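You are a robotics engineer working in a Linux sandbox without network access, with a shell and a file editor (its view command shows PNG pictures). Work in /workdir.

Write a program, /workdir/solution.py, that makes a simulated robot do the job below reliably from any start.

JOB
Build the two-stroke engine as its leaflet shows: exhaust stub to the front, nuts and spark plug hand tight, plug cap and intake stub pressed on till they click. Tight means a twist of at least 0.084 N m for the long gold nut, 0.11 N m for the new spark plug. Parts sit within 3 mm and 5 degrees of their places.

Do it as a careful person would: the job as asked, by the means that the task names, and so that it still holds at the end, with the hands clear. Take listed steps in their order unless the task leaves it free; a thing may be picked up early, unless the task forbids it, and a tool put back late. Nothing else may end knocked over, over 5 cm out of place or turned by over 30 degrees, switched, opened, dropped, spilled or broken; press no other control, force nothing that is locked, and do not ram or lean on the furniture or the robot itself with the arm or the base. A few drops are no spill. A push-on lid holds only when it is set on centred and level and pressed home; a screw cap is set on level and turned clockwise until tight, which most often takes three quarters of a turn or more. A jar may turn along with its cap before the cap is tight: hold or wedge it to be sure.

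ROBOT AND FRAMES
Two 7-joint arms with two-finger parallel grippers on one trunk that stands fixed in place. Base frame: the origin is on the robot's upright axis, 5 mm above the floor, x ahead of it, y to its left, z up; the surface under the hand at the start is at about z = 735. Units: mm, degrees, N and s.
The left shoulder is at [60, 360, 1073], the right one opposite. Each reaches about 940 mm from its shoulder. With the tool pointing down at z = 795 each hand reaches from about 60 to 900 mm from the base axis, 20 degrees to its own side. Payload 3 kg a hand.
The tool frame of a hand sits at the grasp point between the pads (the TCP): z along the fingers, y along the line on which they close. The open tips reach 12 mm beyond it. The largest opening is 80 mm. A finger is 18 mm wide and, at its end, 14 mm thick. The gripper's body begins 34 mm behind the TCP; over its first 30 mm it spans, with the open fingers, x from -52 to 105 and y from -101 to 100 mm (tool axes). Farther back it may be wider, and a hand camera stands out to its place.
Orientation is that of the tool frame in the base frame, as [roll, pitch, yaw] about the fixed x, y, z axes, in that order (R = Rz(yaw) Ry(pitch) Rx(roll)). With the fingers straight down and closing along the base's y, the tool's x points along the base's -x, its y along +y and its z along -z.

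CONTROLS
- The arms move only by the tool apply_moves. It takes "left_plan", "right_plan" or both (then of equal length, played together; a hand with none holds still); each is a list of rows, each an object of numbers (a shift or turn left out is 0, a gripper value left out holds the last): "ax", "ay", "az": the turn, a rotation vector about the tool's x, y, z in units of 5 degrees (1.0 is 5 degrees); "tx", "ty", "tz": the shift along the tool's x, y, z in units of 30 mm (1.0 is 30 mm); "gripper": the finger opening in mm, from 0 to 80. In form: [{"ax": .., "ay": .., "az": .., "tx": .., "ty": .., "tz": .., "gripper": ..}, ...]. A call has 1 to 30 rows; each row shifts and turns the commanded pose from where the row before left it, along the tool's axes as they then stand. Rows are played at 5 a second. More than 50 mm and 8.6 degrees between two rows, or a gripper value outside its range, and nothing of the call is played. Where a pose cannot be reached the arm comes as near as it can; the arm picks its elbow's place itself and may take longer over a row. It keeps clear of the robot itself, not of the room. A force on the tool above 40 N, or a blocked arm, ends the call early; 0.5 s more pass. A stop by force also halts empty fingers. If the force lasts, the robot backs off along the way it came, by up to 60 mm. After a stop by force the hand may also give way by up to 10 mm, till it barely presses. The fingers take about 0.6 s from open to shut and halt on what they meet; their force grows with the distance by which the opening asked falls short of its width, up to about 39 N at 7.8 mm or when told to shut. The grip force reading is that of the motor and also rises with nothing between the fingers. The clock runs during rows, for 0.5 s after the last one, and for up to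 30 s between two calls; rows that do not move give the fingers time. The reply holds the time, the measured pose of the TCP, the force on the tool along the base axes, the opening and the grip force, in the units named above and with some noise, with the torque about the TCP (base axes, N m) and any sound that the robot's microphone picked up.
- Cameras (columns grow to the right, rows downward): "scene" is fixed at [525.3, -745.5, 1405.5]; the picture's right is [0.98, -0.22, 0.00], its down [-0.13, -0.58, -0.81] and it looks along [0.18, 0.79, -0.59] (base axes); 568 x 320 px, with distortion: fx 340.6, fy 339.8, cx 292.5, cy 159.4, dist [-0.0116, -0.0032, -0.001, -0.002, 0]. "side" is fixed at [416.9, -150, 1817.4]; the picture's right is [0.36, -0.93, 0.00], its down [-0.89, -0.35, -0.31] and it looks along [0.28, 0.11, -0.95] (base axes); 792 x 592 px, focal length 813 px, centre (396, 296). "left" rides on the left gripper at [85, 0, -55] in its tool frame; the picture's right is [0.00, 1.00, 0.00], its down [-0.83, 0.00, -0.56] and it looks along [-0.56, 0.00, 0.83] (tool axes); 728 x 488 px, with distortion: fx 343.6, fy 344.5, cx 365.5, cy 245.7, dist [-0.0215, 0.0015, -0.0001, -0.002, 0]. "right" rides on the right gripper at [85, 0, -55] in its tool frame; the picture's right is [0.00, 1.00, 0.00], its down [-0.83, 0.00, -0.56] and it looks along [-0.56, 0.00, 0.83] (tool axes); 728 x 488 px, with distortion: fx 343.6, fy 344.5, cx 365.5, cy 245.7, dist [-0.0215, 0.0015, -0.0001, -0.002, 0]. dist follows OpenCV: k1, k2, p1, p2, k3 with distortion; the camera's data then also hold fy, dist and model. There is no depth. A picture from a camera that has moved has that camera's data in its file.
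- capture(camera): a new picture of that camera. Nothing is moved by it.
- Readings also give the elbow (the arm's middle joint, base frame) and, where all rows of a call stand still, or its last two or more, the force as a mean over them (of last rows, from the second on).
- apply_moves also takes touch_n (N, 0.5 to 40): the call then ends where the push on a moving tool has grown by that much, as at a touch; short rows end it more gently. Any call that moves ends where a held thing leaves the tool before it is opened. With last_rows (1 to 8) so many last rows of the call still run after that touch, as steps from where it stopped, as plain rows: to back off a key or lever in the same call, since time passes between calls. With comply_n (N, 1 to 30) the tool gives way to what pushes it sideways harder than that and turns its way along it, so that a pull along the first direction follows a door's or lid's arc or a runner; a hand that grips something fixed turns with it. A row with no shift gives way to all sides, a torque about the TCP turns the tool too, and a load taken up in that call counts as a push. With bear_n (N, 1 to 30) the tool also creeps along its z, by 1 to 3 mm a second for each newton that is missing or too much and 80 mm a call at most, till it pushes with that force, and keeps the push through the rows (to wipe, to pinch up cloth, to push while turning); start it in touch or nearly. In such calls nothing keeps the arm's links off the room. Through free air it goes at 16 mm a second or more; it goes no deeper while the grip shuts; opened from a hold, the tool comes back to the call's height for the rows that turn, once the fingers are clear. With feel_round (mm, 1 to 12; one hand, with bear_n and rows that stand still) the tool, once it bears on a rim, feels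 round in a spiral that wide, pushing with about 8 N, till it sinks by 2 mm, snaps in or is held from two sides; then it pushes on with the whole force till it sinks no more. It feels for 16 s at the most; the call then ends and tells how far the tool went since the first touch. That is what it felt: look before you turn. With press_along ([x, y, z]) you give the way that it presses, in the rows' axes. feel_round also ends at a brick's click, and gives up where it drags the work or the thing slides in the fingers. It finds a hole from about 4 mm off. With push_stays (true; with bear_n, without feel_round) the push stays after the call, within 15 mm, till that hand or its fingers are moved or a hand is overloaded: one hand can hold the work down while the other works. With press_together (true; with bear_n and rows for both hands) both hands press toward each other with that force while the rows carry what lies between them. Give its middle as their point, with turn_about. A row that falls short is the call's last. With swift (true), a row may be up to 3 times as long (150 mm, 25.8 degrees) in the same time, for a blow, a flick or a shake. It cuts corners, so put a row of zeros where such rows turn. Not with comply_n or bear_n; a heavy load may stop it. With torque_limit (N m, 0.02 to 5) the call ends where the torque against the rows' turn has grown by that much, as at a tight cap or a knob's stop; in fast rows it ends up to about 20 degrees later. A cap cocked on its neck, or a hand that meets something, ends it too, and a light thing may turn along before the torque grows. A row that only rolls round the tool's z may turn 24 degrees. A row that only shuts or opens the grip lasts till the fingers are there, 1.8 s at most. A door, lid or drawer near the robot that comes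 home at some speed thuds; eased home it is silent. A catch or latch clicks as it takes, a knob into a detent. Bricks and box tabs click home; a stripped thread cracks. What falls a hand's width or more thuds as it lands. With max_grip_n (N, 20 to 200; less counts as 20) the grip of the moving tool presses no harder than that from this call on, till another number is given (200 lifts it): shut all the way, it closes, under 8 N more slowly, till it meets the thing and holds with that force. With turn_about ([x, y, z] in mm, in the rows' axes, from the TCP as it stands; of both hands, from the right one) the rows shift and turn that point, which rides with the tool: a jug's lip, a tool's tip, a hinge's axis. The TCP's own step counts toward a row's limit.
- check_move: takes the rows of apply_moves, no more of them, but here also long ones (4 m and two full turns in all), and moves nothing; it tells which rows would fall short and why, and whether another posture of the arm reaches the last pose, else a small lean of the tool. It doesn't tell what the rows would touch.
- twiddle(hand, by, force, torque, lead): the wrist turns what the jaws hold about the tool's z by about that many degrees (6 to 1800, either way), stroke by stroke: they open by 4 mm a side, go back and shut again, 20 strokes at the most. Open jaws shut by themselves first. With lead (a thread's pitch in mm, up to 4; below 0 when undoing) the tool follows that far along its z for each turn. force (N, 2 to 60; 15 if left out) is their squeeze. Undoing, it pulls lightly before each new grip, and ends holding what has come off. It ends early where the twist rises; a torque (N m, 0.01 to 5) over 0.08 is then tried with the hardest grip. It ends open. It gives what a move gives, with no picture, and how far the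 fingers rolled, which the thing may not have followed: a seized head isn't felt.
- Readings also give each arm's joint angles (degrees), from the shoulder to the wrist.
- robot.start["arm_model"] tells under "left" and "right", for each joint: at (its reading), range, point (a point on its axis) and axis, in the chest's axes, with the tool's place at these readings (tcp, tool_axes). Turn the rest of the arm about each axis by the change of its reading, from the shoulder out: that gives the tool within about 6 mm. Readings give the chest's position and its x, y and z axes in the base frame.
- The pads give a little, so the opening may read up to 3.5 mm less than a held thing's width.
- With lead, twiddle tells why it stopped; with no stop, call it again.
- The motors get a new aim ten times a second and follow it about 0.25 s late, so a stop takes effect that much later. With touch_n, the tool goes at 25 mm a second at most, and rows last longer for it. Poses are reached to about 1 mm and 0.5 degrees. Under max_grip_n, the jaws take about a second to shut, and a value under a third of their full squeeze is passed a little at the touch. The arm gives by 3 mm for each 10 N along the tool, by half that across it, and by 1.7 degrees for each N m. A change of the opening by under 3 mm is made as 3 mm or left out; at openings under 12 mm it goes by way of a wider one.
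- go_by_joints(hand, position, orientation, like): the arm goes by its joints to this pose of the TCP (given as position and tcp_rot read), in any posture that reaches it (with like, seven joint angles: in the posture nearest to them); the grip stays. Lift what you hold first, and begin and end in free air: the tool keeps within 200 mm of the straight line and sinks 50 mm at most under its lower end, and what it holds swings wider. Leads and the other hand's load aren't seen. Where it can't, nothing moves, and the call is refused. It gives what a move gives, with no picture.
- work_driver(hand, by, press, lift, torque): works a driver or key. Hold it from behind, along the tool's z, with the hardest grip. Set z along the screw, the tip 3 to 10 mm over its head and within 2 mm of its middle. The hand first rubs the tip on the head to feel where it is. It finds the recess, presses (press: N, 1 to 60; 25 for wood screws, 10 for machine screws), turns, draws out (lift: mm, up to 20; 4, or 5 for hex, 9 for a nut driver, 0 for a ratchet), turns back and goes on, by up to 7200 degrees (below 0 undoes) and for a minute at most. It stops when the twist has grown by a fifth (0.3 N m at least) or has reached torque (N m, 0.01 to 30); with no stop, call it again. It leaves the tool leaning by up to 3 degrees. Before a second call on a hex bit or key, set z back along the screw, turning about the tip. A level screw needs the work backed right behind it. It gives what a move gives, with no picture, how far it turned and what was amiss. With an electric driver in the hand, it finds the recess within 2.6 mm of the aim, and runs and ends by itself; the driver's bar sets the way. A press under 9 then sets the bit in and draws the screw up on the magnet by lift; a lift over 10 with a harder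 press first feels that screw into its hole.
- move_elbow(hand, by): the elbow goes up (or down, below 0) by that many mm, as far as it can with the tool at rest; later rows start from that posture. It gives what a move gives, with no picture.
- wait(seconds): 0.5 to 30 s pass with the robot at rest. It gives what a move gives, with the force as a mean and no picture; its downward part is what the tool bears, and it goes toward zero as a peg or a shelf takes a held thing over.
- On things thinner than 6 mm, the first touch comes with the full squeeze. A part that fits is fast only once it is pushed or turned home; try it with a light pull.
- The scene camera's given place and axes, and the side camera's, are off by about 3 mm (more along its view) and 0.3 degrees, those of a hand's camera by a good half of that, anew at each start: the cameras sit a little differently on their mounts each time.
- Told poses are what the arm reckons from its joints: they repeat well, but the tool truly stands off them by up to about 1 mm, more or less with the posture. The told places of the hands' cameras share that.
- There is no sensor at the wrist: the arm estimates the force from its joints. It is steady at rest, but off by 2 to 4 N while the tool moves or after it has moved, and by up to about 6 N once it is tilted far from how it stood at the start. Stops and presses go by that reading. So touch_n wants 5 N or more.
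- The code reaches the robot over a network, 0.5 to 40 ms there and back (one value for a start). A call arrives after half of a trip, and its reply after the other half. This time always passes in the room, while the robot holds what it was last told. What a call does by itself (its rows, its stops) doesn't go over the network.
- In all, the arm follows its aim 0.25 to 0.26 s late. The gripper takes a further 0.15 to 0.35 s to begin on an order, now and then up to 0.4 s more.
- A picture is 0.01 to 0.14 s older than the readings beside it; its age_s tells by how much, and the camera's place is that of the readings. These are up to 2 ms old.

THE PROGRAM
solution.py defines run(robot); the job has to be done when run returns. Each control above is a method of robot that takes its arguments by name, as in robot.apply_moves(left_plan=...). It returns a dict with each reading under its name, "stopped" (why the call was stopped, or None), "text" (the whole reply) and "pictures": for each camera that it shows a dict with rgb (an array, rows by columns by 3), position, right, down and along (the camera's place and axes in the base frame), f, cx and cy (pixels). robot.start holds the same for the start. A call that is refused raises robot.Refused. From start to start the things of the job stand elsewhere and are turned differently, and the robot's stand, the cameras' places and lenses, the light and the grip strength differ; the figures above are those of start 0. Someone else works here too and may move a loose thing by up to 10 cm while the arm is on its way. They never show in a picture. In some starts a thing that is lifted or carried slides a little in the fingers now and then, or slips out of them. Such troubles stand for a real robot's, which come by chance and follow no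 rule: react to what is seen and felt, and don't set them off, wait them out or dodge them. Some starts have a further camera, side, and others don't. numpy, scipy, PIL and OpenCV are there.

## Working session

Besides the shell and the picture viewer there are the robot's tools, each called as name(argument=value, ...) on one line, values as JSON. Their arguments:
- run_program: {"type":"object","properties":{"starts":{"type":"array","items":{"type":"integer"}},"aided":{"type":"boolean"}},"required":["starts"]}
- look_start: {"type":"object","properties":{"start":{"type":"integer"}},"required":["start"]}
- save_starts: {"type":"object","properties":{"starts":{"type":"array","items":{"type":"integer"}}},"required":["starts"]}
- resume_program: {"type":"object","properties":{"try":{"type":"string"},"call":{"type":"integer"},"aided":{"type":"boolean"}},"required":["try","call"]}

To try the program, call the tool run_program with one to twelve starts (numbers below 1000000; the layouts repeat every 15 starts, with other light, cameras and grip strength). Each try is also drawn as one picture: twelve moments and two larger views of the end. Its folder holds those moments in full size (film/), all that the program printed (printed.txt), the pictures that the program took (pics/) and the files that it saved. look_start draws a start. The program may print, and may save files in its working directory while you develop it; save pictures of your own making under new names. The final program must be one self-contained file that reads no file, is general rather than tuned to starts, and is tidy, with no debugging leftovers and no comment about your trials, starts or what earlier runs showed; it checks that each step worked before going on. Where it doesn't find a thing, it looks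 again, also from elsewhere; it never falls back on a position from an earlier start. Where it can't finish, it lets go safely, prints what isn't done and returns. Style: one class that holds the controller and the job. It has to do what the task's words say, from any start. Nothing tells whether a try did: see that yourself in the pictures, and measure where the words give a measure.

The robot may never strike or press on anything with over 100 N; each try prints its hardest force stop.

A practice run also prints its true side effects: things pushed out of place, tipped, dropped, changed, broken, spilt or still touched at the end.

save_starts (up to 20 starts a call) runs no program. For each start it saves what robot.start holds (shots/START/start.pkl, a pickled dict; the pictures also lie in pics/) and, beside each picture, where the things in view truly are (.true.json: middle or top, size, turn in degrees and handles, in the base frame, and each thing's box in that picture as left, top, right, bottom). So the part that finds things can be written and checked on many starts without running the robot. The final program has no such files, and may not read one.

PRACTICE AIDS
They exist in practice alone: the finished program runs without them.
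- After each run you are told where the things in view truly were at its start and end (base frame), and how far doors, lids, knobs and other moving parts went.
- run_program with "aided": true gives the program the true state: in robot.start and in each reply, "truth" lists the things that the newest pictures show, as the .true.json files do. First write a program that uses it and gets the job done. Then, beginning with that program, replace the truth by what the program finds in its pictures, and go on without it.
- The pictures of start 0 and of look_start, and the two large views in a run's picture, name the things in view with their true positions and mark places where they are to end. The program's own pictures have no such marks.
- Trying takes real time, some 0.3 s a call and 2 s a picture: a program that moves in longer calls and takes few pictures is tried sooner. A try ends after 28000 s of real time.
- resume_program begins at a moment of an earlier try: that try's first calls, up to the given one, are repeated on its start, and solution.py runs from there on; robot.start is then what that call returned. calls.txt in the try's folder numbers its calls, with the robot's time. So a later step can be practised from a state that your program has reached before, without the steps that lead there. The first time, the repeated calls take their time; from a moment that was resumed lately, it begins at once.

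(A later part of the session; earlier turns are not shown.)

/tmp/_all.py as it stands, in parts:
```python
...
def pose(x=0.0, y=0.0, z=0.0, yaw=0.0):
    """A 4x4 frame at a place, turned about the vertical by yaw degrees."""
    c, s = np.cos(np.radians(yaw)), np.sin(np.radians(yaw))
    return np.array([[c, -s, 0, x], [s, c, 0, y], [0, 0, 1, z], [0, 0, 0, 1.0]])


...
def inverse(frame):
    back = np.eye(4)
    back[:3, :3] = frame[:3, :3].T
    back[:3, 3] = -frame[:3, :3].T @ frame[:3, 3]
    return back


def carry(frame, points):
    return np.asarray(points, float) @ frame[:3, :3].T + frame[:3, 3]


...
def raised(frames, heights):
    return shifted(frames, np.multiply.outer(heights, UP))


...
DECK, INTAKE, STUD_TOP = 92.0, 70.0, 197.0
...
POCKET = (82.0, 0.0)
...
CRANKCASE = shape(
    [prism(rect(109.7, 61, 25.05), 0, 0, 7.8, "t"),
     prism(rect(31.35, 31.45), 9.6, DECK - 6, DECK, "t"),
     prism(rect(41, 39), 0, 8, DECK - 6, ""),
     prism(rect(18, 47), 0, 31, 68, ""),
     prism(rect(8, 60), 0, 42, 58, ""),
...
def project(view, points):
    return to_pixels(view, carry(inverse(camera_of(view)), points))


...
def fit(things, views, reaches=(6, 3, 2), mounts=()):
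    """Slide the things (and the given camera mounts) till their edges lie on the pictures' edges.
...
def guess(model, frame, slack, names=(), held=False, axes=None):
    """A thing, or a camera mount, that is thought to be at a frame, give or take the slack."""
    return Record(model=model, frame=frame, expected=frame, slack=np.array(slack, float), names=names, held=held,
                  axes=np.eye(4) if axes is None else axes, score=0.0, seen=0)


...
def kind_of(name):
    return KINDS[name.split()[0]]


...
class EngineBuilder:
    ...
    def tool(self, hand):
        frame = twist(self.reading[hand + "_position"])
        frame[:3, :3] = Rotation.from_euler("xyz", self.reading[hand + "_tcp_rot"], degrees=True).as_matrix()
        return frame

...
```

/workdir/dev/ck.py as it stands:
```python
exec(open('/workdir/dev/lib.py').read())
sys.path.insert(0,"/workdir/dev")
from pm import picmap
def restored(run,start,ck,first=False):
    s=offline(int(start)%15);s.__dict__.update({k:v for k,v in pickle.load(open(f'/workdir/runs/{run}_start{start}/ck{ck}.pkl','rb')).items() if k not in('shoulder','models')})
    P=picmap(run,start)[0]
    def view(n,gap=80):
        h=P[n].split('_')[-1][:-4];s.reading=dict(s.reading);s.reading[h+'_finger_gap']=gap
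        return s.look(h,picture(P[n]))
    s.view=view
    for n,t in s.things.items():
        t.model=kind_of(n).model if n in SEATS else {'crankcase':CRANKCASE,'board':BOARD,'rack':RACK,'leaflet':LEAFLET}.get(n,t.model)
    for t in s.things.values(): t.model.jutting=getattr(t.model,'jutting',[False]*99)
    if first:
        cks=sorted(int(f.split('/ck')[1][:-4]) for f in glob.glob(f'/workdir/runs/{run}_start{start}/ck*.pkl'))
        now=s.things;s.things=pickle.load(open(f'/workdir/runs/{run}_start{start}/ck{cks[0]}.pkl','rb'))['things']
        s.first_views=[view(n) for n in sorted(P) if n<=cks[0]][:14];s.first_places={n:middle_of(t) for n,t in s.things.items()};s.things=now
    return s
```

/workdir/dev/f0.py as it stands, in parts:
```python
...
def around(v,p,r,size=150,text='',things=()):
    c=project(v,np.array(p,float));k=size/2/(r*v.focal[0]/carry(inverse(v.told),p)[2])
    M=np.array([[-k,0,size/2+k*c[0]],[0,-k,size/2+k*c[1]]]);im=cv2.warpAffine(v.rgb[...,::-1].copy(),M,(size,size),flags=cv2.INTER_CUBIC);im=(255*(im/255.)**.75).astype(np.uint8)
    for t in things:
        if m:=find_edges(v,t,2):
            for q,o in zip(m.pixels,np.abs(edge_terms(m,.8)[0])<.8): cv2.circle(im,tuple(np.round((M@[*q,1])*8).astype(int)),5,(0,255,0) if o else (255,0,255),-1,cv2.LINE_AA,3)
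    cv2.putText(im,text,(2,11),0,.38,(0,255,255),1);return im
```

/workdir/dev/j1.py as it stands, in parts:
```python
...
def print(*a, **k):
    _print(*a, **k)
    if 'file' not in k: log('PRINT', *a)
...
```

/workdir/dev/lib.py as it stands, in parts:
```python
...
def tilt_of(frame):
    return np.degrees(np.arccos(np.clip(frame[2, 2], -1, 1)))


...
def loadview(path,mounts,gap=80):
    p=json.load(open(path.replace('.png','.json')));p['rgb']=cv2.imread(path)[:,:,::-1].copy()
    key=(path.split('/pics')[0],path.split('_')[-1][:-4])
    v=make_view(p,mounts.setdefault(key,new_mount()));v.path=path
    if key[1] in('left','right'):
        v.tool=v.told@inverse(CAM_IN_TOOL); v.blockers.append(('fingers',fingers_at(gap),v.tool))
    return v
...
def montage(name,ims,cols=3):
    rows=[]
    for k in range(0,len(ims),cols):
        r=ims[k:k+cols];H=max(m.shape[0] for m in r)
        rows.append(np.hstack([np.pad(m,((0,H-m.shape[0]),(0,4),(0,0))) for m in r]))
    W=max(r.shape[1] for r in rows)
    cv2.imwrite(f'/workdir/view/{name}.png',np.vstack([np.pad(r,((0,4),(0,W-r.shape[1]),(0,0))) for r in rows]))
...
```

```bash
cd /workdir && cat src/50_arms.py
```

```text
# -------------------------------------------------------------- controller

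# How far a wrist is sent from its shoulder, its last joint from mid range, and the tool from pointing down.
USUAL, UTMOST = Record(reach=714, turn=150, tilt=63), Record(reach=717, turn=158, tilt=70)
DETOUR, NO_WAY = 7, 45  # the costs of setting a part down on the way and of a pose that will not do


def arm_at(model, joints):
    """At joint angles: the tool's frame, two points on the forearm's axis, and how they all move for each degree."""
    frame, points, axes = np.eye(4), [], []
    for point, axis, angle in zip(np.array(model["point"]), np.array(model["axis"]), joints - model["at"]):
        points.append(carry(frame, point))
        axes.append(frame[:3, :3] @ axis)
        frame = frame @ twist(point, axis * angle) @ twist(-point)
    frame = frame @ twist(model["tcp"], rotvec(np.transpose(model["tool_axes"])))
    forearm = np.array([points[5], points[5] + 100 * axes[4] * np.sign(axes[4] @ (points[3] - points[5]))])
    tip, wrist, back = (np.radians(np.cross(axes, place - points)).T for place in (frame[:3, 3], *forearm))
    return frame, forearm, np.vstack([tip, np.transpose(axes), np.vstack([wrist, back]) * (np.arange(7) < 5)])


def joints_for(model, joints, target, forearm=None):
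    """The joint angles that an arm comes to as its tool goes to a target, and if given its forearm near to a place."""
    weights = np.repeat([1.0, 0.0 if forearm is None else 0.03], 6)
    for _ in range(70):
        frame, now, rates = arm_at(model, joints)
        miss = np.r_[target[:3, 3] - frame[:3, 3], rotvec(target @ inverse(frame)),
                     np.zeros(6) if forearm is None else np.ravel(forearm - now)]
        step = np.linalg.pinv(rates * weights[:, None]) @ (miss * weights)
        joints = joints + step / max(1.0, np.abs(step).max() / 3)
    return joints


def best_bred(rate, limits, chance):
    """The lowest cost that an evolution strategy finds for a variation of a grip, and that variation."""
    batches = chance.uniform(-limits, limits, (20, 3000, 7))
    best = np.vstack(batches)[np.argsort(np.ravel([rate(batch, thinning=31) for batch in batches]))[:200]]
    paths = np.zeros_like(best)
    for count, scatter in zip(np.geomspace(200, 3, 30).astype(int), np.geomspace(1.3, 0.15, 30)):
        brood = max(6, 240 // count), count
        steps = chance.normal(0, scatter, (*brood, 7)) * [5, 4, 6, 2, 6, 2, 8] * chance.uniform(0, 1, (*brood, 1))
        steps += paths[:count] * chance.uniform(0, 1, (*brood, 1))
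        trials = np.clip(best[:count] + np.vstack([0 * steps[:1], steps]), -limits, limits)
        costs = np.hstack([rate(batch) for batch in np.array_split(np.vstack(trials), 1 + count // 50)])
        costs = costs.reshape(-1, count)
        trials, order = trials[costs.argmin(0), np.arange(count)], np.argsort(costs.min(0))
        best, paths = trials[order], (0.6 * paths[:count] + trials - best[:count])[order]
        if costs.min() > NO_WAY + 25 * scatter:
            break
    return costs.min(), best[0]


def cost_of(way):
    return way.cost


def easy(way):
    return way and way.cost - way.toll < 15


class Setback(Exception):
    """A step went wrong and may be tried again."""


class EngineBuilder:
    """Finds the kit, and fits its parts one by one in the leaflet's order."""

    def __init__(self, robot):
        self.robot = robot
        self.reading = robot.start
        self.aim = {hand: self.tool(hand) for hand in HANDS}
        self.things = {}
        self.fitted, self.missing, self.colours, self.stages = [], {}, {}, {}
        self.first_views, self.first_places, self.shunned, self.sounds = [], {}, [], set()
        self.hand, self.held, self.width, self.sought = "right", None, 0.0, None
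        self.bench, self.chance = 740.0, np.random.default_rng(0)
        self.mounts, self.camera_in_tool, self.models, self.shoulder = {}, {}, {}, {}

    # ---- arms

    def call(self, control, **arguments):
        reply = getattr(self.robot, control)(**arguments)
        if "left_position" in reply:
            self.reading = reply
        for heard in re.findall(r"heard: (.*)", reply["text"]):
            self.sounds.update(re.findall(r"[a-z]+", heard))
        return reply

    def tool(self, hand):
        frame = twist(self.reading[hand + "_position"])
        frame[:3, :3] = Rotation.from_euler("xyz", self.reading[hand + "_tcp_rot"], degrees=True).as_matrix()
        return frame

    def gap(self, hand):
        return self.reading[hand + "_finger_gap"]

    def arm_touches(self):
        return "leant on" in self.reading["text"]

    def move(self, hand, *targets, speed=235.0, gap=None, rest=0, **options):
        """Take the tool through the targets at a speed in mm/s. Tells whether it ran to the end."""
        rows, here = [], self.aim[hand]
        for target in targets:
            way, start = inverse(here) @ target, here
            count = int(np.ceil(max(norm(way[:3, 3]) * 5 / speed, norm(rotvec(way)) / 8.3, 1e-6)))
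            for i in range(1, count + 1):
                there = between(start, target, i / count)
                step, here = inverse(here) @ there, there
                rows.append(dict(zip(("tx", "ty", "tz", "ax", "ay", "az"),
                                     map(float, np.r_[step[:3, 3] / 30, rotvec(step) / 5]))))
        rows += [{} for _ in range(rest)]
        if gap is not None:
            rows[0]["gripper"] = float(gap)
        self.aim[hand] = here
        for first in range(0, len(rows), 30):
            reply = self.call("apply_moves", **{hand + "_plan": rows[first:first + 30]}, **options)
            if reply["stopped"] or "out of reach" in reply["text"] or "bear_n" in options:
                self.aim[hand] = self.tool(hand)
                return False
        return True

    def settle(self, hand, target, **options):
        """Move to a target in free air, and make up for a drift of the commanded pose."""
        for _ in range(3):
            if not self.move(hand, target, rest=1, **options) or self.arm_touches():
                break
            miss = inverse(target) @ self.tool(hand)
            if norm(miss[:3, 3]) < 1.0 and norm(rotvec(miss)) < 0.4:
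                break
            self.aim[hand] = self.tool(hand)

    def set_gap(self, hand, gap, **options):
        self.move(hand, rest=1, gap=gap, **options)
        self.move(hand, rest=1)

    def posture(self, hand, frames, swivel=0.0):
        """The arm at tool poses, with its elbow up or swivelled aside by so many degrees."""
        axis, across, side = frames[..., :3, 2], frames[..., :3, 0], SIDE[hand]
        flange = frames[..., :3, 3] - 207 * axis - self.shoulder[hand]
        outward, angle = unit(flange * [1, 1, 0]), np.radians(swivel)[..., None]
        for inertia in (0, 0.6, 0.6, 0.6):
            wrist = flange - 88 * outward
            span, line = np.maximum(norm(wrist, axis=-1, keepdims=True), 100.0), unit(wrist)
            corner = np.arccos(np.minimum(1.0, (span ** 2 + 392.8 ** 2 - 326.6 ** 2) / (785.6 * span))) + 0.212
            aside = unit(np.cross(UP, line))
            aside = aside * np.cos(angle) + np.cross(line, aside) * np.sin(angle)
            along = line * np.cos(corner) + np.cross(aside, line) * np.sin(corner)
            outward = unit(unit(np.cross(axis, np.cross(along, axis))) + inertia * outward)
        wrist, hinge = flange - 88 * outward, np.cross(outward, axis)
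        upper = np.arccos(np.clip((span ** 2 + 326.6 ** 2 - 392.8 ** 2) / (653.2 * span), -1, 1)) + 0.255

        def frame_of(*columns):
            frame = np.array(frames)
            frame[..., :3, :] = np.stack(columns, -1)
            return shifted(frame, self.shoulder[hand])

        turn = np.degrees(np.arctan2(dot(np.cross(outward, across), axis), -dot(outward, across)))
        return Record(wrist=frame_of(outward, -side * hinge, axis, flange),
                      forearm=frame_of(along, np.cross(along, hinge), -side * hinge, wrist),
                      span=norm(wrist, axis=-1), turn=wrap(turn + 45 * side), sideways=dot(axis, aside),
                      sag=angle_between(line * np.cos(upper) - np.cross(aside, line) * np.sin(upper), UP),
                      bend=angle_between(along, axis), roll=angle_between(hinge, aside), tilt=angle_between(axis, -UP))

    def effort(self, hand, arm, limits):
        """How awkward postures are for an arm, and by how much they pass its limits."""
        cost = ((np.maximum(0.0, arm.span - 640) / 45) ** 2 + ((arm.turn - 35 * SIDE[hand]) / 110) ** 2
                + 2 * arm.sideways ** 2 + (np.maximum(0.0, 22 - arm.bend) / 7) ** 2)
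        excess = (250 - arm.span, arm.span - limits.reach, np.abs(arm.turn) - limits.turn, arm.tilt - limits.tilt,
                  8 - arm.bend, arm.roll - 115, arm.sag - 96)
        return cost, np.maximum(0.0, excess).sum(0)

    def strain(self, hand, frames):
        """How awkward tool poses are for an arm; infinite where they are out of its usual reach."""
        cost, excess = self.effort(hand, self.posture(hand, frames), USUAL)
        return np.where(excess > 0, np.inf, cost)

    def within_reach(self, hand, frames):
        """The poses, drawn toward the shoulder as far as the arm needs."""
        for _ in range(4):
            wrist = self.posture(hand, frames).forearm[..., :3, 3] - self.shoulder[hand]
            excess = np.maximum(0.0, norm(wrist, axis=-1, keepdims=True) - UTMOST.reach)
            frames = shifted(frames, -unit(wrist * [1, 1, 0]) * excess)
        return frames

    def set_posture(self, hand, target, swivel, tolerance):
        """With the tool at rest, give the arm the posture from which its forearm comes to a target as planned."""
        model, reading = self.models[hand], self.reading
        start = np.array(reading[hand + "_joint angles"], float)
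        here = arm_at(model, start)[0]
        to_model = here @ inverse(self.tool(hand))
        joints = joints_for(model, start, to_model @ target)
        planned = carry(to_model @ self.posture(hand, target, swivel).forearm, [(0, 0, 0), (-100, 0, 0)])
        if norm(arm_at(model, joints)[1] - planned, axis=1).max() < tolerance:
            return
        joints = joints_for(model, joints_for(model, joints, to_model @ target, planned), here)
        if np.abs(joints - np.clip(joints, *np.sort(model["range"]).T)).max() > 5:
            return
        for stage in np.linspace(start, joints, 2 + int(np.abs(joints - start).max() / 18))[1:]:
            with suppress(self.robot.Refused):      # short stages keep the tool from swinging out
                if self.call("go_by_joints", hand=hand, like=joints_for(model, stage, here).tolist(),
                             position=reading[hand + "_position"], orientation=reading[hand + "_tcp_rot"])["stopped"]:
                    break
        self.aim[hand] = self.tool(hand)

    def all_but(self, names):
        return [thing for name, thing in self.things.items() if name not in names and not thing.held]

    def terrain(self, but=None, more=()):
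        return terrain_of([*self.all_but([but]), *more], self.bench)

    def overlaps(self, terrain, hand, frames, gaps, margins, swivel=0.0):
        """How far tool poses have to rise till the fingers, the palm and the arm clear all things by their margins."""
        fingers, palm, arm = map(terrain, np.add(margins, (0, PALM_DEPTH, ARM_DEPTH)).tolist())
        posture = self.posture(hand, frames, swivel)
        jaws = np.vstack([fingers_at(max(round(gap), 14)).skin for gap in gaps])
        links = (frames, FLANGES[hand]), (posture.wrist, WRIST), (posture.forearm, FOREARM)
        return np.array([depth_in(fingers, frames, jaws) + 0.7,
                         depth_in(palm, frames, PALM) + PALM_DEPTH + 2.5,
                         np.max([depth_in(arm, *link) for link in links], 0) + ARM_DEPTH + min(margins[2], NEAR)])

    def lift_needed(self, terrain, hand, frames, gaps, margins=LEAST, swivel=0.0):
        return self.overlaps(terrain, hand, frames, gaps, margins, swivel).max(0)

    def track(self, terrain, start, target):
        """The corners of a way that carries a load over other things as little as can be, and climbs in the open."""
        in_front = carry(self.things["crankcase"].frame, list(product(range(-240, 281, 40), (-130, -170, -210), [0])))
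        corners, exposure = np.vstack([start, in_front[in_front[:, 0] > 430]]), 0.0
        for end, (margin, weight) in product((start, target), ((WIDE, 10), (FAR, 1))):
            under = 3 + weight * np.sqrt(np.abs(height_at(terrain(margin), np.linspace(end, corners, 40)) - self.bench))
            exposure += norm((corners - end)[:, :2], axis=1) * under.mean(0) + abs(target - start)[2] / 2 * under[-1]
        corner = corners[exposure.argmin(), :2]
        return np.array([start, (*corner, start[2]), (*corner, target[2]), target])

    def route(self, terrain, hand, start, target, gap, load):
        """Poses that lead up, over all things and down to a target, turning the way that the wrist allows."""
        headings = [np.degrees(np.arctan2(-end[0, 1], end[1, 1])) for end in (start, target)]
        wanted = self.posture(hand, target).turn - SIDE[hand] * (self.reading[hand + "_joint angles"][6] + 45)
        turn = wanted + wrap(headings[1] - headings[0] - wanted)
        ends, last = (start[:3, 3], target[:3, 3]), pose(yaw=-turn) @ target
        corners = self.track(terrain, *ends) if load else np.array(ends)
        along = np.r_[0, np.cumsum(norm(np.diff(corners, axis=0), axis=1))]
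        legs = 1 + int(max(np.hypot(turn, norm(rotvec(inverse(start) @ last))) / 8, along[-1] / 42))
        shares = np.linspace(0, 1, 3 * legs + 1)
        frames = np.array([pose(yaw=turn * share) @ between(start, last, share) for share in shares])
        frames[:, :3, 3] = np.transpose([np.interp(shares * along[-1], along, column) for column in corners.T])
        frames = self.within_reach(hand, frames)
        lifts = self.lift_needed(terrain, hand, frames, (gap, gap / 3), AMPLE) + 14
        if load:
            lifts = np.maximum(lifts, depth_in(terrain(WIDE), frames @ load.frame, load.model.skin) + 12)
        heights = np.maximum(frames[:, 2, 3] + np.maximum(lifts, 0), self.bench + 95)
        heights = np.minimum(np.maximum.accumulate(heights), np.maximum.accumulate(heights[::-1])[::-1])
        lifts = maximum_filter1d(heights - frames[:, 2, 3], 7)[::3]
        return self.within_reach(hand, raised(frames[::3], lifts))

    def travel(self, hand, target, gap=None, load=None, descent=0.0, swivel=0.0):
        """Go to a pose, keeping the arm and its load well clear, ready for a descent. Tells whether it got there."""
        start = self.aim[hand] = self.tool(hand)
        terrain, bottom = self.terrain(), raised(target, -descent)
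        route = self.route(terrain, hand, start, target, max(gap or 0.0, self.gap(hand)), load)
        if route[0][2, 3] > start[2, 3] + 5 and not self.move(hand, route[0], speed=150):
            return False
        self.set_posture(hand, self.tool(hand), 0.0, 30)
        if not self.move(hand, *route, gap=gap, speed=120 if load else 235):
            return False
        close = self.overlaps(terrain, hand, bottom, [0], AMPLE, swivel)[2] > -15
        self.set_posture(hand, bottom, swivel, 3 if close else 40)
        self.aim[hand] = self.tool(hand)
        return self.move(hand, route[-1], target, speed=100, rest=1)

    def park(self, hand):
        spot = pose(400, 520 * SIDE[hand], self.bench + 440, 15 * SIDE[hand]) @ DOWN
        if norm(self.tool(hand)[:3, 3] - spot[:3, 3]) > 30:
            self.travel(hand, spot)

    def make_way_for(self, hand):
        self.park("left" if hand == "right" else "right")

    # ---- cameras

    def read_start(self):
        start = self.robot.start
        for hand in HANDS:
            self.mounts[hand] = guess(None, np.eye(4), [2, 2, 3, 0.25, 0.25, 0.25])
            told = make_view(start["pictures"][hand], self.mounts[hand]).told
            self.camera_in_tool[hand] = inverse(self.tool(hand)) @ told
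            self.models[hand] = start["arm_model"][hand]
            self.shoulder[hand] = np.dot(self.models[hand]["point"][1], start["chest axes"]) + start["chest position"]

    def look(self, hand, picture=None):
        view = make_view(picture or self.call("capture", camera=hand)["pictures"][hand], self.mounts[hand])
        view.tool = view.told @ inverse(self.camera_in_tool[hand])
        view.blockers = [("fingers", fingers_at(round(self.gap(hand) * 2) / 2), view.tool)]
        view.blockers += [(name, thing.model, frame_in(view, thing)) for name, thing in self.things.items()]
        return view
```

```bash
cd /workdir && export OMP_NUM_THREADS=1 && cat > dev/v1.py <<'E'
# end check of a clean run: cap and stub measured in the last hand pictures; args: RUN then START:x,y,z(green middle),yaw
exec(open('/workdir/dev/f0.py').read())
ims=[]
for a in sys.argv[2:]:
    st,r=a.split(':');x,y,z,yaw=map(float,r.split(','));d=f'/workdir/runs/{sys.argv[1]}_start{st}/pics/'
    case=pose(x,y,z-92,yaw);M={}
    V=[loadview(f,M,36) for f in sorted(glob.glob(d+'*.png'),key=lambda f:int(os.path.basename(f).split('_')[0]))[-45:]]
    out=[]
    for name,seat in (('cap',case@pose(0,0,173+37)),('stub',case@pose(*POCKET,INTAKE-24+28.2))):
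        part=kind_of(name);best=None
        for v in V[::-1]:
            if norm((v.tool[:3,3]-carry(seat,part.model.middle))[:2])>60: continue
            F=[guess(part.model,raised(seat,h),[1,1,3,1,1,.01],(name,)) for h in range(-4,10,2)]
            for t in F: fit([t],[v],(4,3,2))
            t=max(F,key=lambda t:t.score)
            if t.score>.5 and t.seen>40: best=t,v;break
        t,v=best;o=inverse(seat)@t.frame
        out.append(f'{name} {os.path.basename(v.path)} off {o[:3,3]} tilt {tilt_of(o):.1f} {t.score:.2f}')
        ims.append(around(v,carry(seat,part.model.middle),55,200,st))
    print(st,' | '.join(out))
montage('a',ims,6)
E
python dev/v1.py 045 248:642.5,268,830,-77 249:669.5,-1.5,832,-88 250:704.5,34,836.5,-78 252:653,60.5,826,-91 253:662,26.5,840,-100.5 254:615.5,170,827,-79 255:671.5,43,824,-81 256:659,97.5,838.5,-80 257:676.5,84,826,-76
```

```text
248 cap 655_left.png off [ 2.92  4.26 -8.05] tilt 0.4 0.87 | stub 716_right.png off [-0.29  1.55  1.22] tilt 0.4 0.69Traceback (most recent call last):
  File "/workdir/dev/v1.py", line 17, in <module>
    t,v=best;o=inverse(seat)@t.frame
    ^^^
TypeError: cannot unpack non-iterable NoneType object
```

View /workdir/view/a.png

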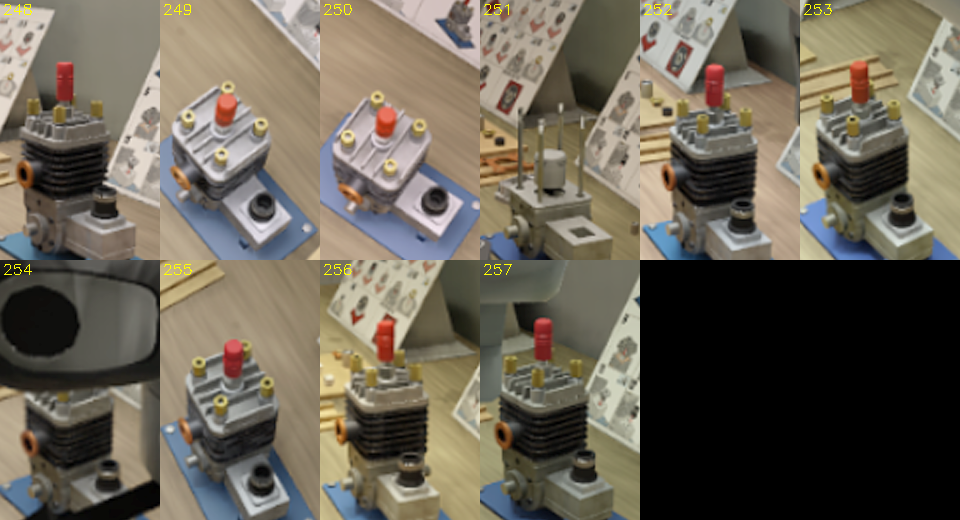

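```bash
cd /workdir && export OMP_NUM_THREADS=1 && cat > dev/v1.py <<'E'
# end check of a clean run: cap and stub measured in the last hand pictures; args: RUN then START:x,y,z(green middle),yaw
exec(open('/workdir/dev/f0.py').read())
ims=[]
for a in sys.argv[2:]:
    st,r=a.split(':');x,y,z,yaw=map(float,r.split(','));d=f'/workdir/runs/{sys.argv[1]}_start{st}/pics/'
    M={};files=[f for f in sorted(glob.glob(d+'*.png'),key=lambda f:int(os.path.basename(f).split('_')[0])) if 'left' in f or 'right' in f]
    c=guess(CRANKCASE,pose(x,y,z-92,yaw),[10,10,10,.003,.003,5]);V0=[loadview(f,M) for f in files[:16]]
    fit([c],V0,(12,7,4,3,2),list(M.values()));case=c.frame
    V=[loadview(f,M,34) for f in files[-50:]]
    out=[]
    for name,seat in (('cap',case@pose(0,0,DECK+64.5+19-5.1+37)),('stub',case@pose(*POCKET,INTAKE-24+28.2))):
        part=kind_of(name);best=None
        for v in V[::-1]:
            o=v.tool[:3,3]-carry(seat,part.model.middle)
            if norm(o[:2])>25 or not 25<o[2]<140: continue
            F=[guess(part.model,raised(seat,h),[1,1,3,1,1,.01],(name,)) for h in range(-4,10,2)]
            for t in F: fit([t],[v],(6,4,3,2))
            best=max(F,key=lambda t:t.score),v;break
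        if not best: out.append(name+' no picture');continue
        t,v=best;o=inverse(seat)@t.frame
        out.append(f'{name} {os.path.basename(v.path)} off {o[:3,3]} tilt {tilt_of(o):.1f} {t.score:.2f}')
        ims.append(around(v,carry(seat,part.model.middle),55,200,st))
    print(st,' | '.join(out))
montage('a',ims,6)
E
python dev/v1.py 045 248:642.5,268,830,-77 249:669.5,-1.5,832,-88 250:704.5,34,836.5,-78 252:653,60.5,826,-91 253:662,26.5,840,-100.5 254:615.5,170,827,-79 255:671.5,43,824,-81 256:659,97.5,838.5,-80 257:676.5,84,826,-76
```

```text
248 cap 655_left.png off [ 0.54  0.84 -1.5 ] tilt 0.3 0.89 | stub 716_right.png off [0.39 0.51 0.11] tilt 0.4 0.71
249 cap 688_right.png off [-2.24  0.84 -1.96] tilt 0.0 0.84 | stub 790_right.png off [-2.32  1.36  0.23] tilt 0.8 0.69
250 cap 890_right.png off [ 0.17  1.81 -2.14] tilt 0.2 0.92 | stub 1002_right.png off [ 1.34  1.05 -0.59] tilt 0.4 0.72
252 cap 761_right.png off [-1.45  1.13 -1.64] tilt 0.2 0.83 | stub 829_right.png off [-0.22  0.76  1.03] tilt 1.0 0.64
253 cap 680_right.png off [-0.1   1.12 -1.26] tilt 0.2 0.84 | stub 746_right.png off [0.6  0.64 0.85] tilt 0.7 0.73
254 cap 706_right.png off [-0.87  1.   -1.67] tilt 0.1 0.87 | stub 776_right.png off [1.25 0.08 0.1 ] tilt 0.4 0.74
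255 cap 841_right.png off [-0.46  1.53 -1.53] tilt 0.2 0.87 | stub 953_right.png off [0.91 1.01 0.73] tilt 1.1 0.68
256 cap 859_left.png off [ 0.58  1.59 -1.65] tilt 0.2 0.88 | stub 924_right.png off [ 1.27 -0.13  0.4 ] tilt 0.7 0.72
257 cap 762_right.png off [-0.4   0.96 -1.02] tilt 0.4 0.82 | stub 836_right.png off [1.42 0.08 0.93] tilt 0.5 0.68
```

View /workdir/view/a.png

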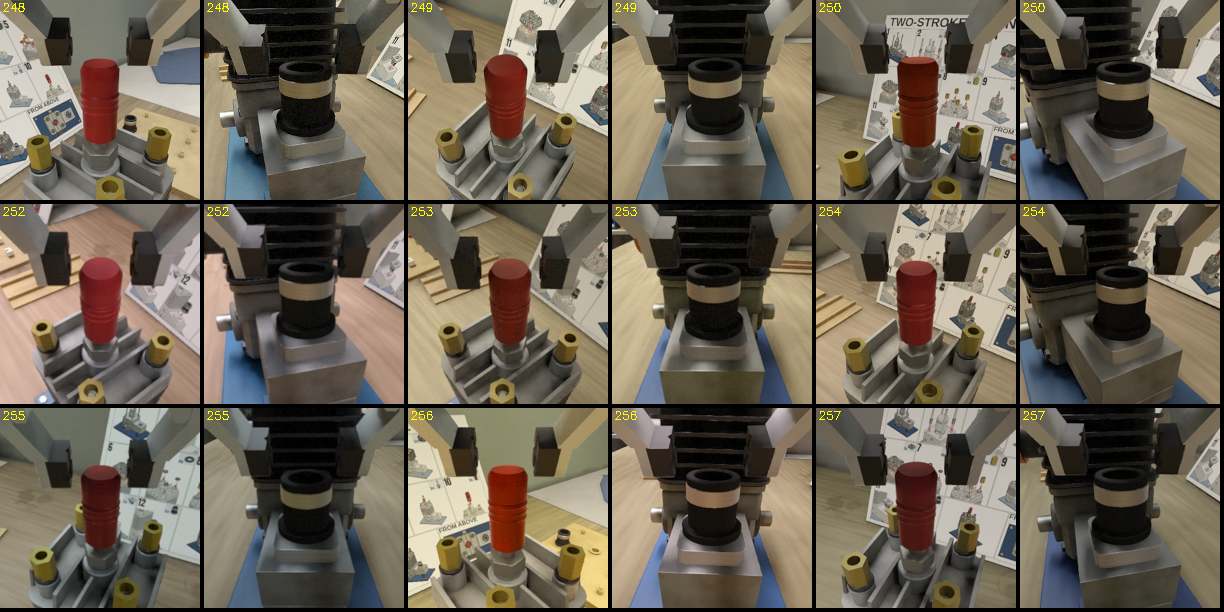

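```bash
cd /workdir && export OMP_NUM_THREADS=1 && cat > dev/v2.py <<'E'
exec(open('/workdir/dev/f0.py').read())
ims=[]
for a in sys.argv[2:]:
    st,r=a.split(':');x,y,z,yaw=map(float,r.split(','));d=f'/workdir/runs/{sys.argv[1]}_start{st}/pics/'
    M={};files=[f for f in sorted(glob.glob(d+'*.png'),key=lambda f:int(os.path.basename(f).split('_')[0])) if 'left' in f or 'right' in f]
    case=pose(x,y,z-92,yaw);got={}
    for f in files[16:130]:
        v=loadview(f,M,70);o=carry(inverse(case),v.tool[:3,3])
        if norm(o[:2])>30: continue
        for nm,h,test in (('green',93,lambda c:c[1]>c[0]*1.25),('copper',156,lambda c:c[0]>c[1]*1.5)):
            p=project(v,carry(case,[(26.5*np.cos(t),26.5*np.sin(t),h) for t in np.linspace(0,6.28,24)])).astype(int)
            if (p<0).any() or (p>=[728,488]).any(): continue
            if np.mean([test(c) for c in v.rgb[p[:,1],p[:,0]].astype(float)])>.3 and nm not in got and o[2]>185: got[nm]=around(v,carry(case,(0,0,h)),65,300,f'{st} {os.path.basename(f)}')
    ims+=list(got.values())
montage('a',ims,4)
E
python dev/v2.py 045 248:642.5,268,830,-77 250:704.5,34,836.5,-78 252:653,60.5,826,-91 256:659,97.5,838.5,-80 257:676.5,84,826,-76; cat src/20_parts.py; sed -n 170,298p src/10_geometry.py
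```

```text
# ------------------------------------------------------------------- parts
# Sizes in mm. Each part's origin is the middle of its foot. The crankcase's origin is on the bench
# under the piston, with x toward the intake and y to the back; fitted parts share those axes.

DECK, INTAKE, STUD_TOP = 92.0, 70.0, 197.0
STUDS = [(-28.0, 28.0), (28.0, -28.0), (28.0, 28.0), (-28.0, -28.0)]
PLAIN_STUDS, DOWEL_STUDS = STUDS[:2], STUDS[2:]
POCKET = (82.0, 0.0)
PEGS = (-75, -25, 25, 75)

CRANKCASE = shape(
    [prism(rect(109.7, 61, 25.05), 0, 0, 7.8, "t"),
     prism(rect(31.35, 31.45), 9.6, DECK - 6, DECK, "t"),
     prism(rect(41, 39), 0, 8, DECK - 6, ""),
     prism(rect(18, 47), 0, 31, 68, ""),
     prism(rect(8, 60), 0, 42, 58, ""),
     prism(rect(36.05, 26.1, 74.05), 0, 26, INTAKE, "t"),
     prism(rect(5, 30, 86), 0, 8, 26, ""),
     prism(AXIS, 19.7, DECK + 12, DECK + 47, "s"),
     prism(AXIS, 12, DECK, DECK + 12, ""),
     hole(AXIS, 19.55, DECK),
     hole(rect(13.8, 11.8, *POCKET), 0, INTAKE)]
    + [hole(stud, 6.1, DECK) for stud in DOWEL_STUDS]
    + [prism(stud, 3.15, DECK, STUD_TOP - 18, "s") for stud in STUDS]
    + [prism(stud, 3.45, STUD_TOP - 18, STUD_TOP - 1.5, "s") for stud in STUDS]
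    + [prism((x, y), 5.5, 7.8, 12, "") for x in (-74, 124) for y in (-51, 51)], 3)

BOARD = shape([prism(rect(104.8, 119.8), 0, 0, 14, "t"),
               prism(rect(26, 22, -68, 85.2), 0, 14, 29.7, "t"), hole(rect(14.3, 12, -68, 85.2), 0, 29.7),
               hole((25, 20), 11.9, 14.5), prism((72, 75), 4.5, 14, 22, "")]
              + [prism((x, y), 3, 14, top, "") for x in PEGS for y, top in ((-92, 19), (-40, 28))], 4)
RACK = shape([prism(rect(50, 100), 0, 0, 5.6, "t")] + [prism(rect(2.5, 100, x), 0, 6, 15.6, "") for x in (-25, 25)]
             + [hole((0, y), 20.85, 17.6) for y in (-55, 55)], 4)
LEAFLET = shape([hole(rect(210, 155, 0, 155), 0, 0)]
                + [prism(rect(210, 5, 0, y), 0, -3, 0, "") for y in range(5, 310, 10)], 6)
TOWER = shape([prism(rect(45, 45), 0, DECK, STUD_TOP + 8), prism(AXIS, 11, DECK, 254)], 20)    # the built engine
BEHIND_CRANKCASE = shape([prism(rect(330, 90, 0, 340), 0, 0, 280, "")], 20)     # kept clear till the leaflet is found


def gasket_shape(dowel_hole):
    return shape([prism(AXIS, 32, 0, 2, "t"), hole(AXIS, 20.85, 2)]
                 + [prism(stud, 10.5, 0, 2, "t") for stud in STUDS]
                 + [hole(stud, 4.3, 2) for stud in PLAIN_STUDS]
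                 + [hole(stud, dowel_hole, 2) for stud in DOWEL_STUDS], 2)


BASE_GASKET, HEAD_GASKET = gasket_shape(6.1), gasket_shape(4.3)
DOWEL = shape([prism(AXIS, 5.4, 0.35, 14.65, "tbs"), hole(AXIS, 3.8, 14.8), hole(AXIS, 3.8, 0.2)], 1)
FIN = rect(30.5, 28.6), 14.1
BARREL = shape([prism(*FIN, 0.3, 61.3, "t"), prism(AXIS, 27.9, 0, 62, "tb"), prism(rect(15, 8, 0, -53), 0, 11, 41, "")]
               + [prism(stud, 9.4, 0, 62, "tb") for stud in STUDS]
               + [prism(0.75 * np.array(stud), 7, 0, 62, "") for stud in STUDS]
               + [hole(place, radius, z) for z in (0, 62)
                  for place, radius in zip([AXIS, *STUDS], (20.4, 4.27, 4.27, 6.07, 6.07))], 2)
BARREL = with_edges(BARREL, twist((0, -61.6, 26), (90, 0, 0)), 1,
                    [hole(AXIS, 16.6, 0), hole(AXIS, 16.6, -4.7), hole(AXIS, 9, 0)])       # the exhaust stub
BARREL = with_edges(BARREL, np.eye(4), 8, [hole(*FIN, low + thick) for low in (0.3, *np.linspace(12.2, 58.9, 6))
                                           for thick in (0, 2.4)])
HEAD = shape([prism(rect(31.4, 30.4), 12.5, 0, 9.5, "t"), prism(AXIS, 13.5, 9, 25.7, "t"), hole(AXIS, 7.45, 25.5)]
             + [prism(stud, 8.8, 9, 26.1, "t") for stud in STUDS] + [hole(stud, 4.27, 26.1) for stud in STUDS]
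             + [prism(rect(1.45, 37.9, x), 0, 9, 25.6, "t") for x in (-15.5, 15.5)]
             + [prism(rect(1.45, 28, x), 0, 9, 25.6, "t") for x in (-42.45, 42.45)]
             + [prism(rect(1.2, 14, 0, y), 0, 9, 24.6, "t") for y in (-27, 27)], 2)
WASHER = shape([prism(AXIS, 8.45, 0.6, 2.4, "tb"), hole(AXIS, 4.1, 2.4), hole(AXIS, 4.1, 0.6)], 1)
NUT = shape([prism(hexagon(13), 0, 0, 18, "tbs"), hole(AXIS, 3.83, 18), hole(AXIS, 3.83, 0)], 1)
PLUG = shape([prism(AXIS, 3, 0, 1.4, ""), prism(AXIS, 6.75, 1.4, 12.2, "bs"), prism(AXIS, 9.7, 12.2, 16.3, "b"),
              prism(hexagon(20.8), 0, 16.3, 26.5, "tbs"), prism(AXIS, 5.55, 26.5, 55, "ts"),
              prism(AXIS, 2.95, 55, 63, "s"), prism(AXIS, 2, 63, 65, "")], 1)
CAP = shape([prism(AXIS, 10.3, 0, 42.5, "bs"), prism(AXIS, 8.6, 42.5, 45.5, "t")], 1.5)
REED = shape([prism(rect(14.9, 11.85), 6.1, 24.5, 33, "tb"), hole(AXIS, 9.1, 33),
              prism(rect(12.8, 11), 0, 18.8, 24.5, "s"), prism(rect(12.8, 6.5), 0, 9.6, 18.8, ""),
              prism(rect(12.8, 2), 0, 0, 9.6, "")], 1.5)
REED = with_taper(REED, rect(12.8, 2), rect(12.8, 11), 18.8)
STUB = shape([prism(AXIS, 8.4, 0, 6, ""), prism(AXIS, 16.85, 6, 9, "tb"),
              prism(AXIS, 12.9, 9, 37, "t"), prism(AXIS, 13.55, 25.2, 33.4, "tbs"), hole(AXIS, 9.35, 37)], 1.5)

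DOWN = np.diag([-1.0, 1.0, -1.0, 1.0])
PAD, TIP, PAD_HALF = 5.0, 12.2, 8.8     # from the TCP to the pads' best spot and to their ends; half their width
PAD_SPOT = twist((0, 0, PAD))

# Points that lie so deep under the hand's and the arm's surface that no stud can pass between them unnoticed.
PALM_DEPTH, ARM_DEPTH = 3, 7
PALM = skin([prism(rect(18, 100), 0, -100, -37), prism([(10, 0), (0, 75), (-10, 0), (0, -75)], 18, -100, -78),
             prism(rect(14, 13, -35), 0, -77, -45), prism(rect(14, 11, 90), 0, -79, -48),
             prism(rect(28, 4, 47), 0, -97, -63)], 9)
FLANGES = {hand: skin([prism([(22, 0), (5, 72), (-5, 72), (-22, 0)] * np.array(side), 20, -147, -110)], 14)
           for hand, side in SIDE.items()}
WRIST = skin([prism(AXIS, 38, -76, 100), prism([(0, -17), (0, 17), (-108, 25), (-108, 20)], 20, -44, 44)], 14)
FOREARM = skin([prism([(0, 0), (-110, 0)], 46, 30, 100), prism([(0, 0), (-110, 0)], 39, 100, 124),
                prism([(-90, 0), (-150, 0)], 47, -15, 100), prism([(-190, 0), (-330, 0)], 48, -48, 75)], 14)


@lru_cache(maxsize=None)
def fingers_at(gap):
    """The fingers in the tool's frame at an opening."""
    parts = [prism(rect(wide, (far - near) / 2, 0, side * (gap + near + far) / 2), 0, low, high)
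             for wide, near, far, low, high in ((PAD_HALF, 0, 13.5, -5.2, TIP), (10, 8, 20, -16, -5.2),
                                                (10.5, 11, 27, -34, -16)) for side in (1, -1)]
    fingers = shape(parts, 20)
    fingers.skin = np.vstack([skin(parts[:2], 4), skin(parts[2:], 7)])
    return fingers


def plumb_in(tool):
    """The frame between the pads whose z runs the way that a held part would sink."""
    return twist((0, 0, PAD + 2), (0, np.degrees(np.arctan2(-tool[2, 0], -tool[2, 2])), 0))


        for height in [part.high] * ("t" in part.edges) + [part.low] * ("b" in part.edges):
            edge, shown = np.c_[rim, np.full(len(rim), height)], np.ones(len(rim), bool)
            for planes in solids * part.solid:
                outside = edge @ planes[:, :3].T - planes[:, 3]
                shown &= (outside[:, :-2].max(1) > -0.05) | (outside[:, -2:].max(1) > 0.01)
            points.append(edge[shown])
            tangents.append(np.c_[-normals[:, 1], normals[:, 0], np.zeros(len(rim))][shown])
    skins = [skin([part], 10) for part in parts if part.solid]
    whole = np.vstack(skins)
    middle = (whole.min(0) + whole.max(0)) / 2
    return Record(parts=parts, step=step, points=np.vstack(points), tangents=np.vstack(tangents), solids=solids,
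                  skins=skins, skin=whole, middle=middle, radius=norm(whole - middle, axis=1).max())


def with_edges(model, frame, step, holes):
    """A shape with further edges: the outlines of holes that are given in a frame."""
    for part in holes:
        rim, normals = outline(part, step)
        model.points = np.vstack([model.points, carry(frame, np.c_[rim, np.full(len(rim), part.high)])])
        model.tangents = np.vstack([model.tangents, (normals[:, ::-1] * [-1, 1]) @ frame[:3, :2].T])
    return model


def with_taper(model, foot, top, height):
    """A shape with a further solid that widens from an outline at its foot to one at a height."""
    foot, top = np.c_[foot, np.zeros(len(foot))], np.c_[top, np.full(len(top), height)]
    model.solids.append(ConvexHull(np.vstack([foot, top])).equations * [1, 1, 1, -1])
    for start, end in [*zip(foot, top), *zip(foot, np.roll(foot, 1, 0))]:
        shares = spread(norm(end - start), model.step)[:, None]
        model.points = np.vstack([model.points, start + shares * (end - start)])
        model.tangents = np.vstack([model.tangents, unit(shares * (end - start))])
    return model


def grounded(model, frames):
    """The frames, raised or lowered till the shape's lowest point is at height 0."""
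    return raised(frames, -placed(frames, model.skin)[..., 2].min(-1))


def edges_from(model, eye):
    """A shape's edge points and tangents, with the upright outlines seen from an eye."""
    points, tangents = [model.points], [model.tangents]
    for part in model.parts:
        if "s" not in part.edges:
            continue
        heights = part.low + (part.high - part.low) * spread(part.high - part.low, model.step)
        for corner, (first, sweep) in zip(part.core, corner_arcs(part.core)):
            feet = [corner]
            if part.radius > 0:
                to_eye = eye[:2] - corner
                aside = np.arccos(min(1.0, part.radius / max(norm(to_eye), 1e-6)))
                angles = np.arctan2(to_eye[1], to_eye[0]) + np.array([aside, -aside])
                feet = [corner + part.radius * np.array([np.cos(a), np.sin(a)])
                        for a in angles if aside > 0 and (a - first) % (2 * np.pi) <= sweep]
            for foot in feet:
                points.append(np.c_[np.tile(foot, (len(heights), 1)), heights])
                tangents.append(np.tile(UP, (len(heights), 1)))
    return np.vstack(points), np.vstack(tangents)


def hidden_by(solids, points, eye, grow=-0.12):
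    """Which points have one of the solids between them and the eye."""
    hidden = np.zeros(len(points), bool)
    for planes in solids:
        room = planes[:, 3] + grow - points @ planes[:, :3].T
        rate = (eye - points) @ planes[:, :3].T
        rate[np.abs(rate) < 1e-9] = 1e-9
        enter = np.where(rate < 0, room / rate, 0).max(1)
        leave = np.where(rate > 0, room / rate, 1).min(1)
        hidden |= np.maximum(enter, 0) < np.minimum(leave, 1)
    return hidden


# ----------------------------------------------------------------- terrain
# Maps of how high things stand, a cell to the millimetre, with everything grown sideways by a margin.

MAP_CORNER, MAP_SIZE = np.array([150.0, -950.0]), (1050, 1900)
TIGHT, CLOSE, NEAR, WIDE, FAR = 1, 2, 6, 13, 60
LEAST, ROOMY, AMPLE = (TIGHT, CLOSE, NEAR), (NEAR, NEAR, WIDE), (WIDE, WIDE, FAR)   # for the fingers, palm and arm


def terrain_of(things, bench):
    """A function that gives the map of things on the bench for a margin."""
    blocks = [carry(thing.frame, points) for thing in things for points in thing.model.skins]
    heights = np.full(MAP_SIZE, bench, np.float32)
    for block in sorted(blocks, key=lambda points: points[:, 2].max()):
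        cells = np.round(block[:, :2] - MAP_CORNER).astype(np.int32)
        cv2.fillConvexPoly(heights, cv2.convexHull(cells[:, ::-1].copy()), float(block[:, 2].max()))

    @lru_cache(maxsize=None)
    def grown(margin):
        square = round(0.42 * margin)
        return cv2.dilate(cv2.dilate(heights, np.ones((2 * square + 1,) * 2)),
                          cv2.getStructuringElement(cv2.MORPH_CROSS, (3, 3)), iterations=margin - square)

    return grown


def height_at(heights, points):
    rows, columns = (np.clip(points[..., i] - MAP_CORNER[i] + 0.5, 0, MAP_SIZE[i] - 1).astype(int) for i in (0, 1))
    return heights[rows, columns]


def depth_in(heights, frames, points):
    """For each frame, how far its points would have to rise to be over a map; below 0 where they are."""
    points = placed(frames, points)
    return (height_at(heights, points) - points[..., 2]).max(-1)


def clearance_round(heights, place):
    """A function that tells for frames near a place how far their points stay from a map, or how deep they are."""
    corner = np.round(place - (240, 240, 30))
    tops = height_at(heights, corner[:2] + 2 * np.dstack(np.mgrid[:240, :240])) - corner[2]
    field, buried = np.full((160, 240, 240), 27, np.float32), 0.0
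    for level in range(160):
        aside = cv2.distanceTransform(np.uint8(tops < 2 * level), cv2.DIST_L2, cv2.DIST_MASK_PRECISE)
        for over, layer in enumerate(field[level:level + 14]):
            np.minimum(layer, 2 * np.hypot(aside, over) - 1, out=layer)
    for layer in field[::-1]:
        buried += np.clip(5 - layer, 0, 2)
        layer -= 0.3 * buried

    def clearance(frames, points):
        cells = np.moveaxis(placed(frames, points) - corner, -1, 0) / 2
        return map_coordinates(np.moveaxis(field, 0, -1), cells, order=1, cval=FAR).min(-1)

    return clearance
```

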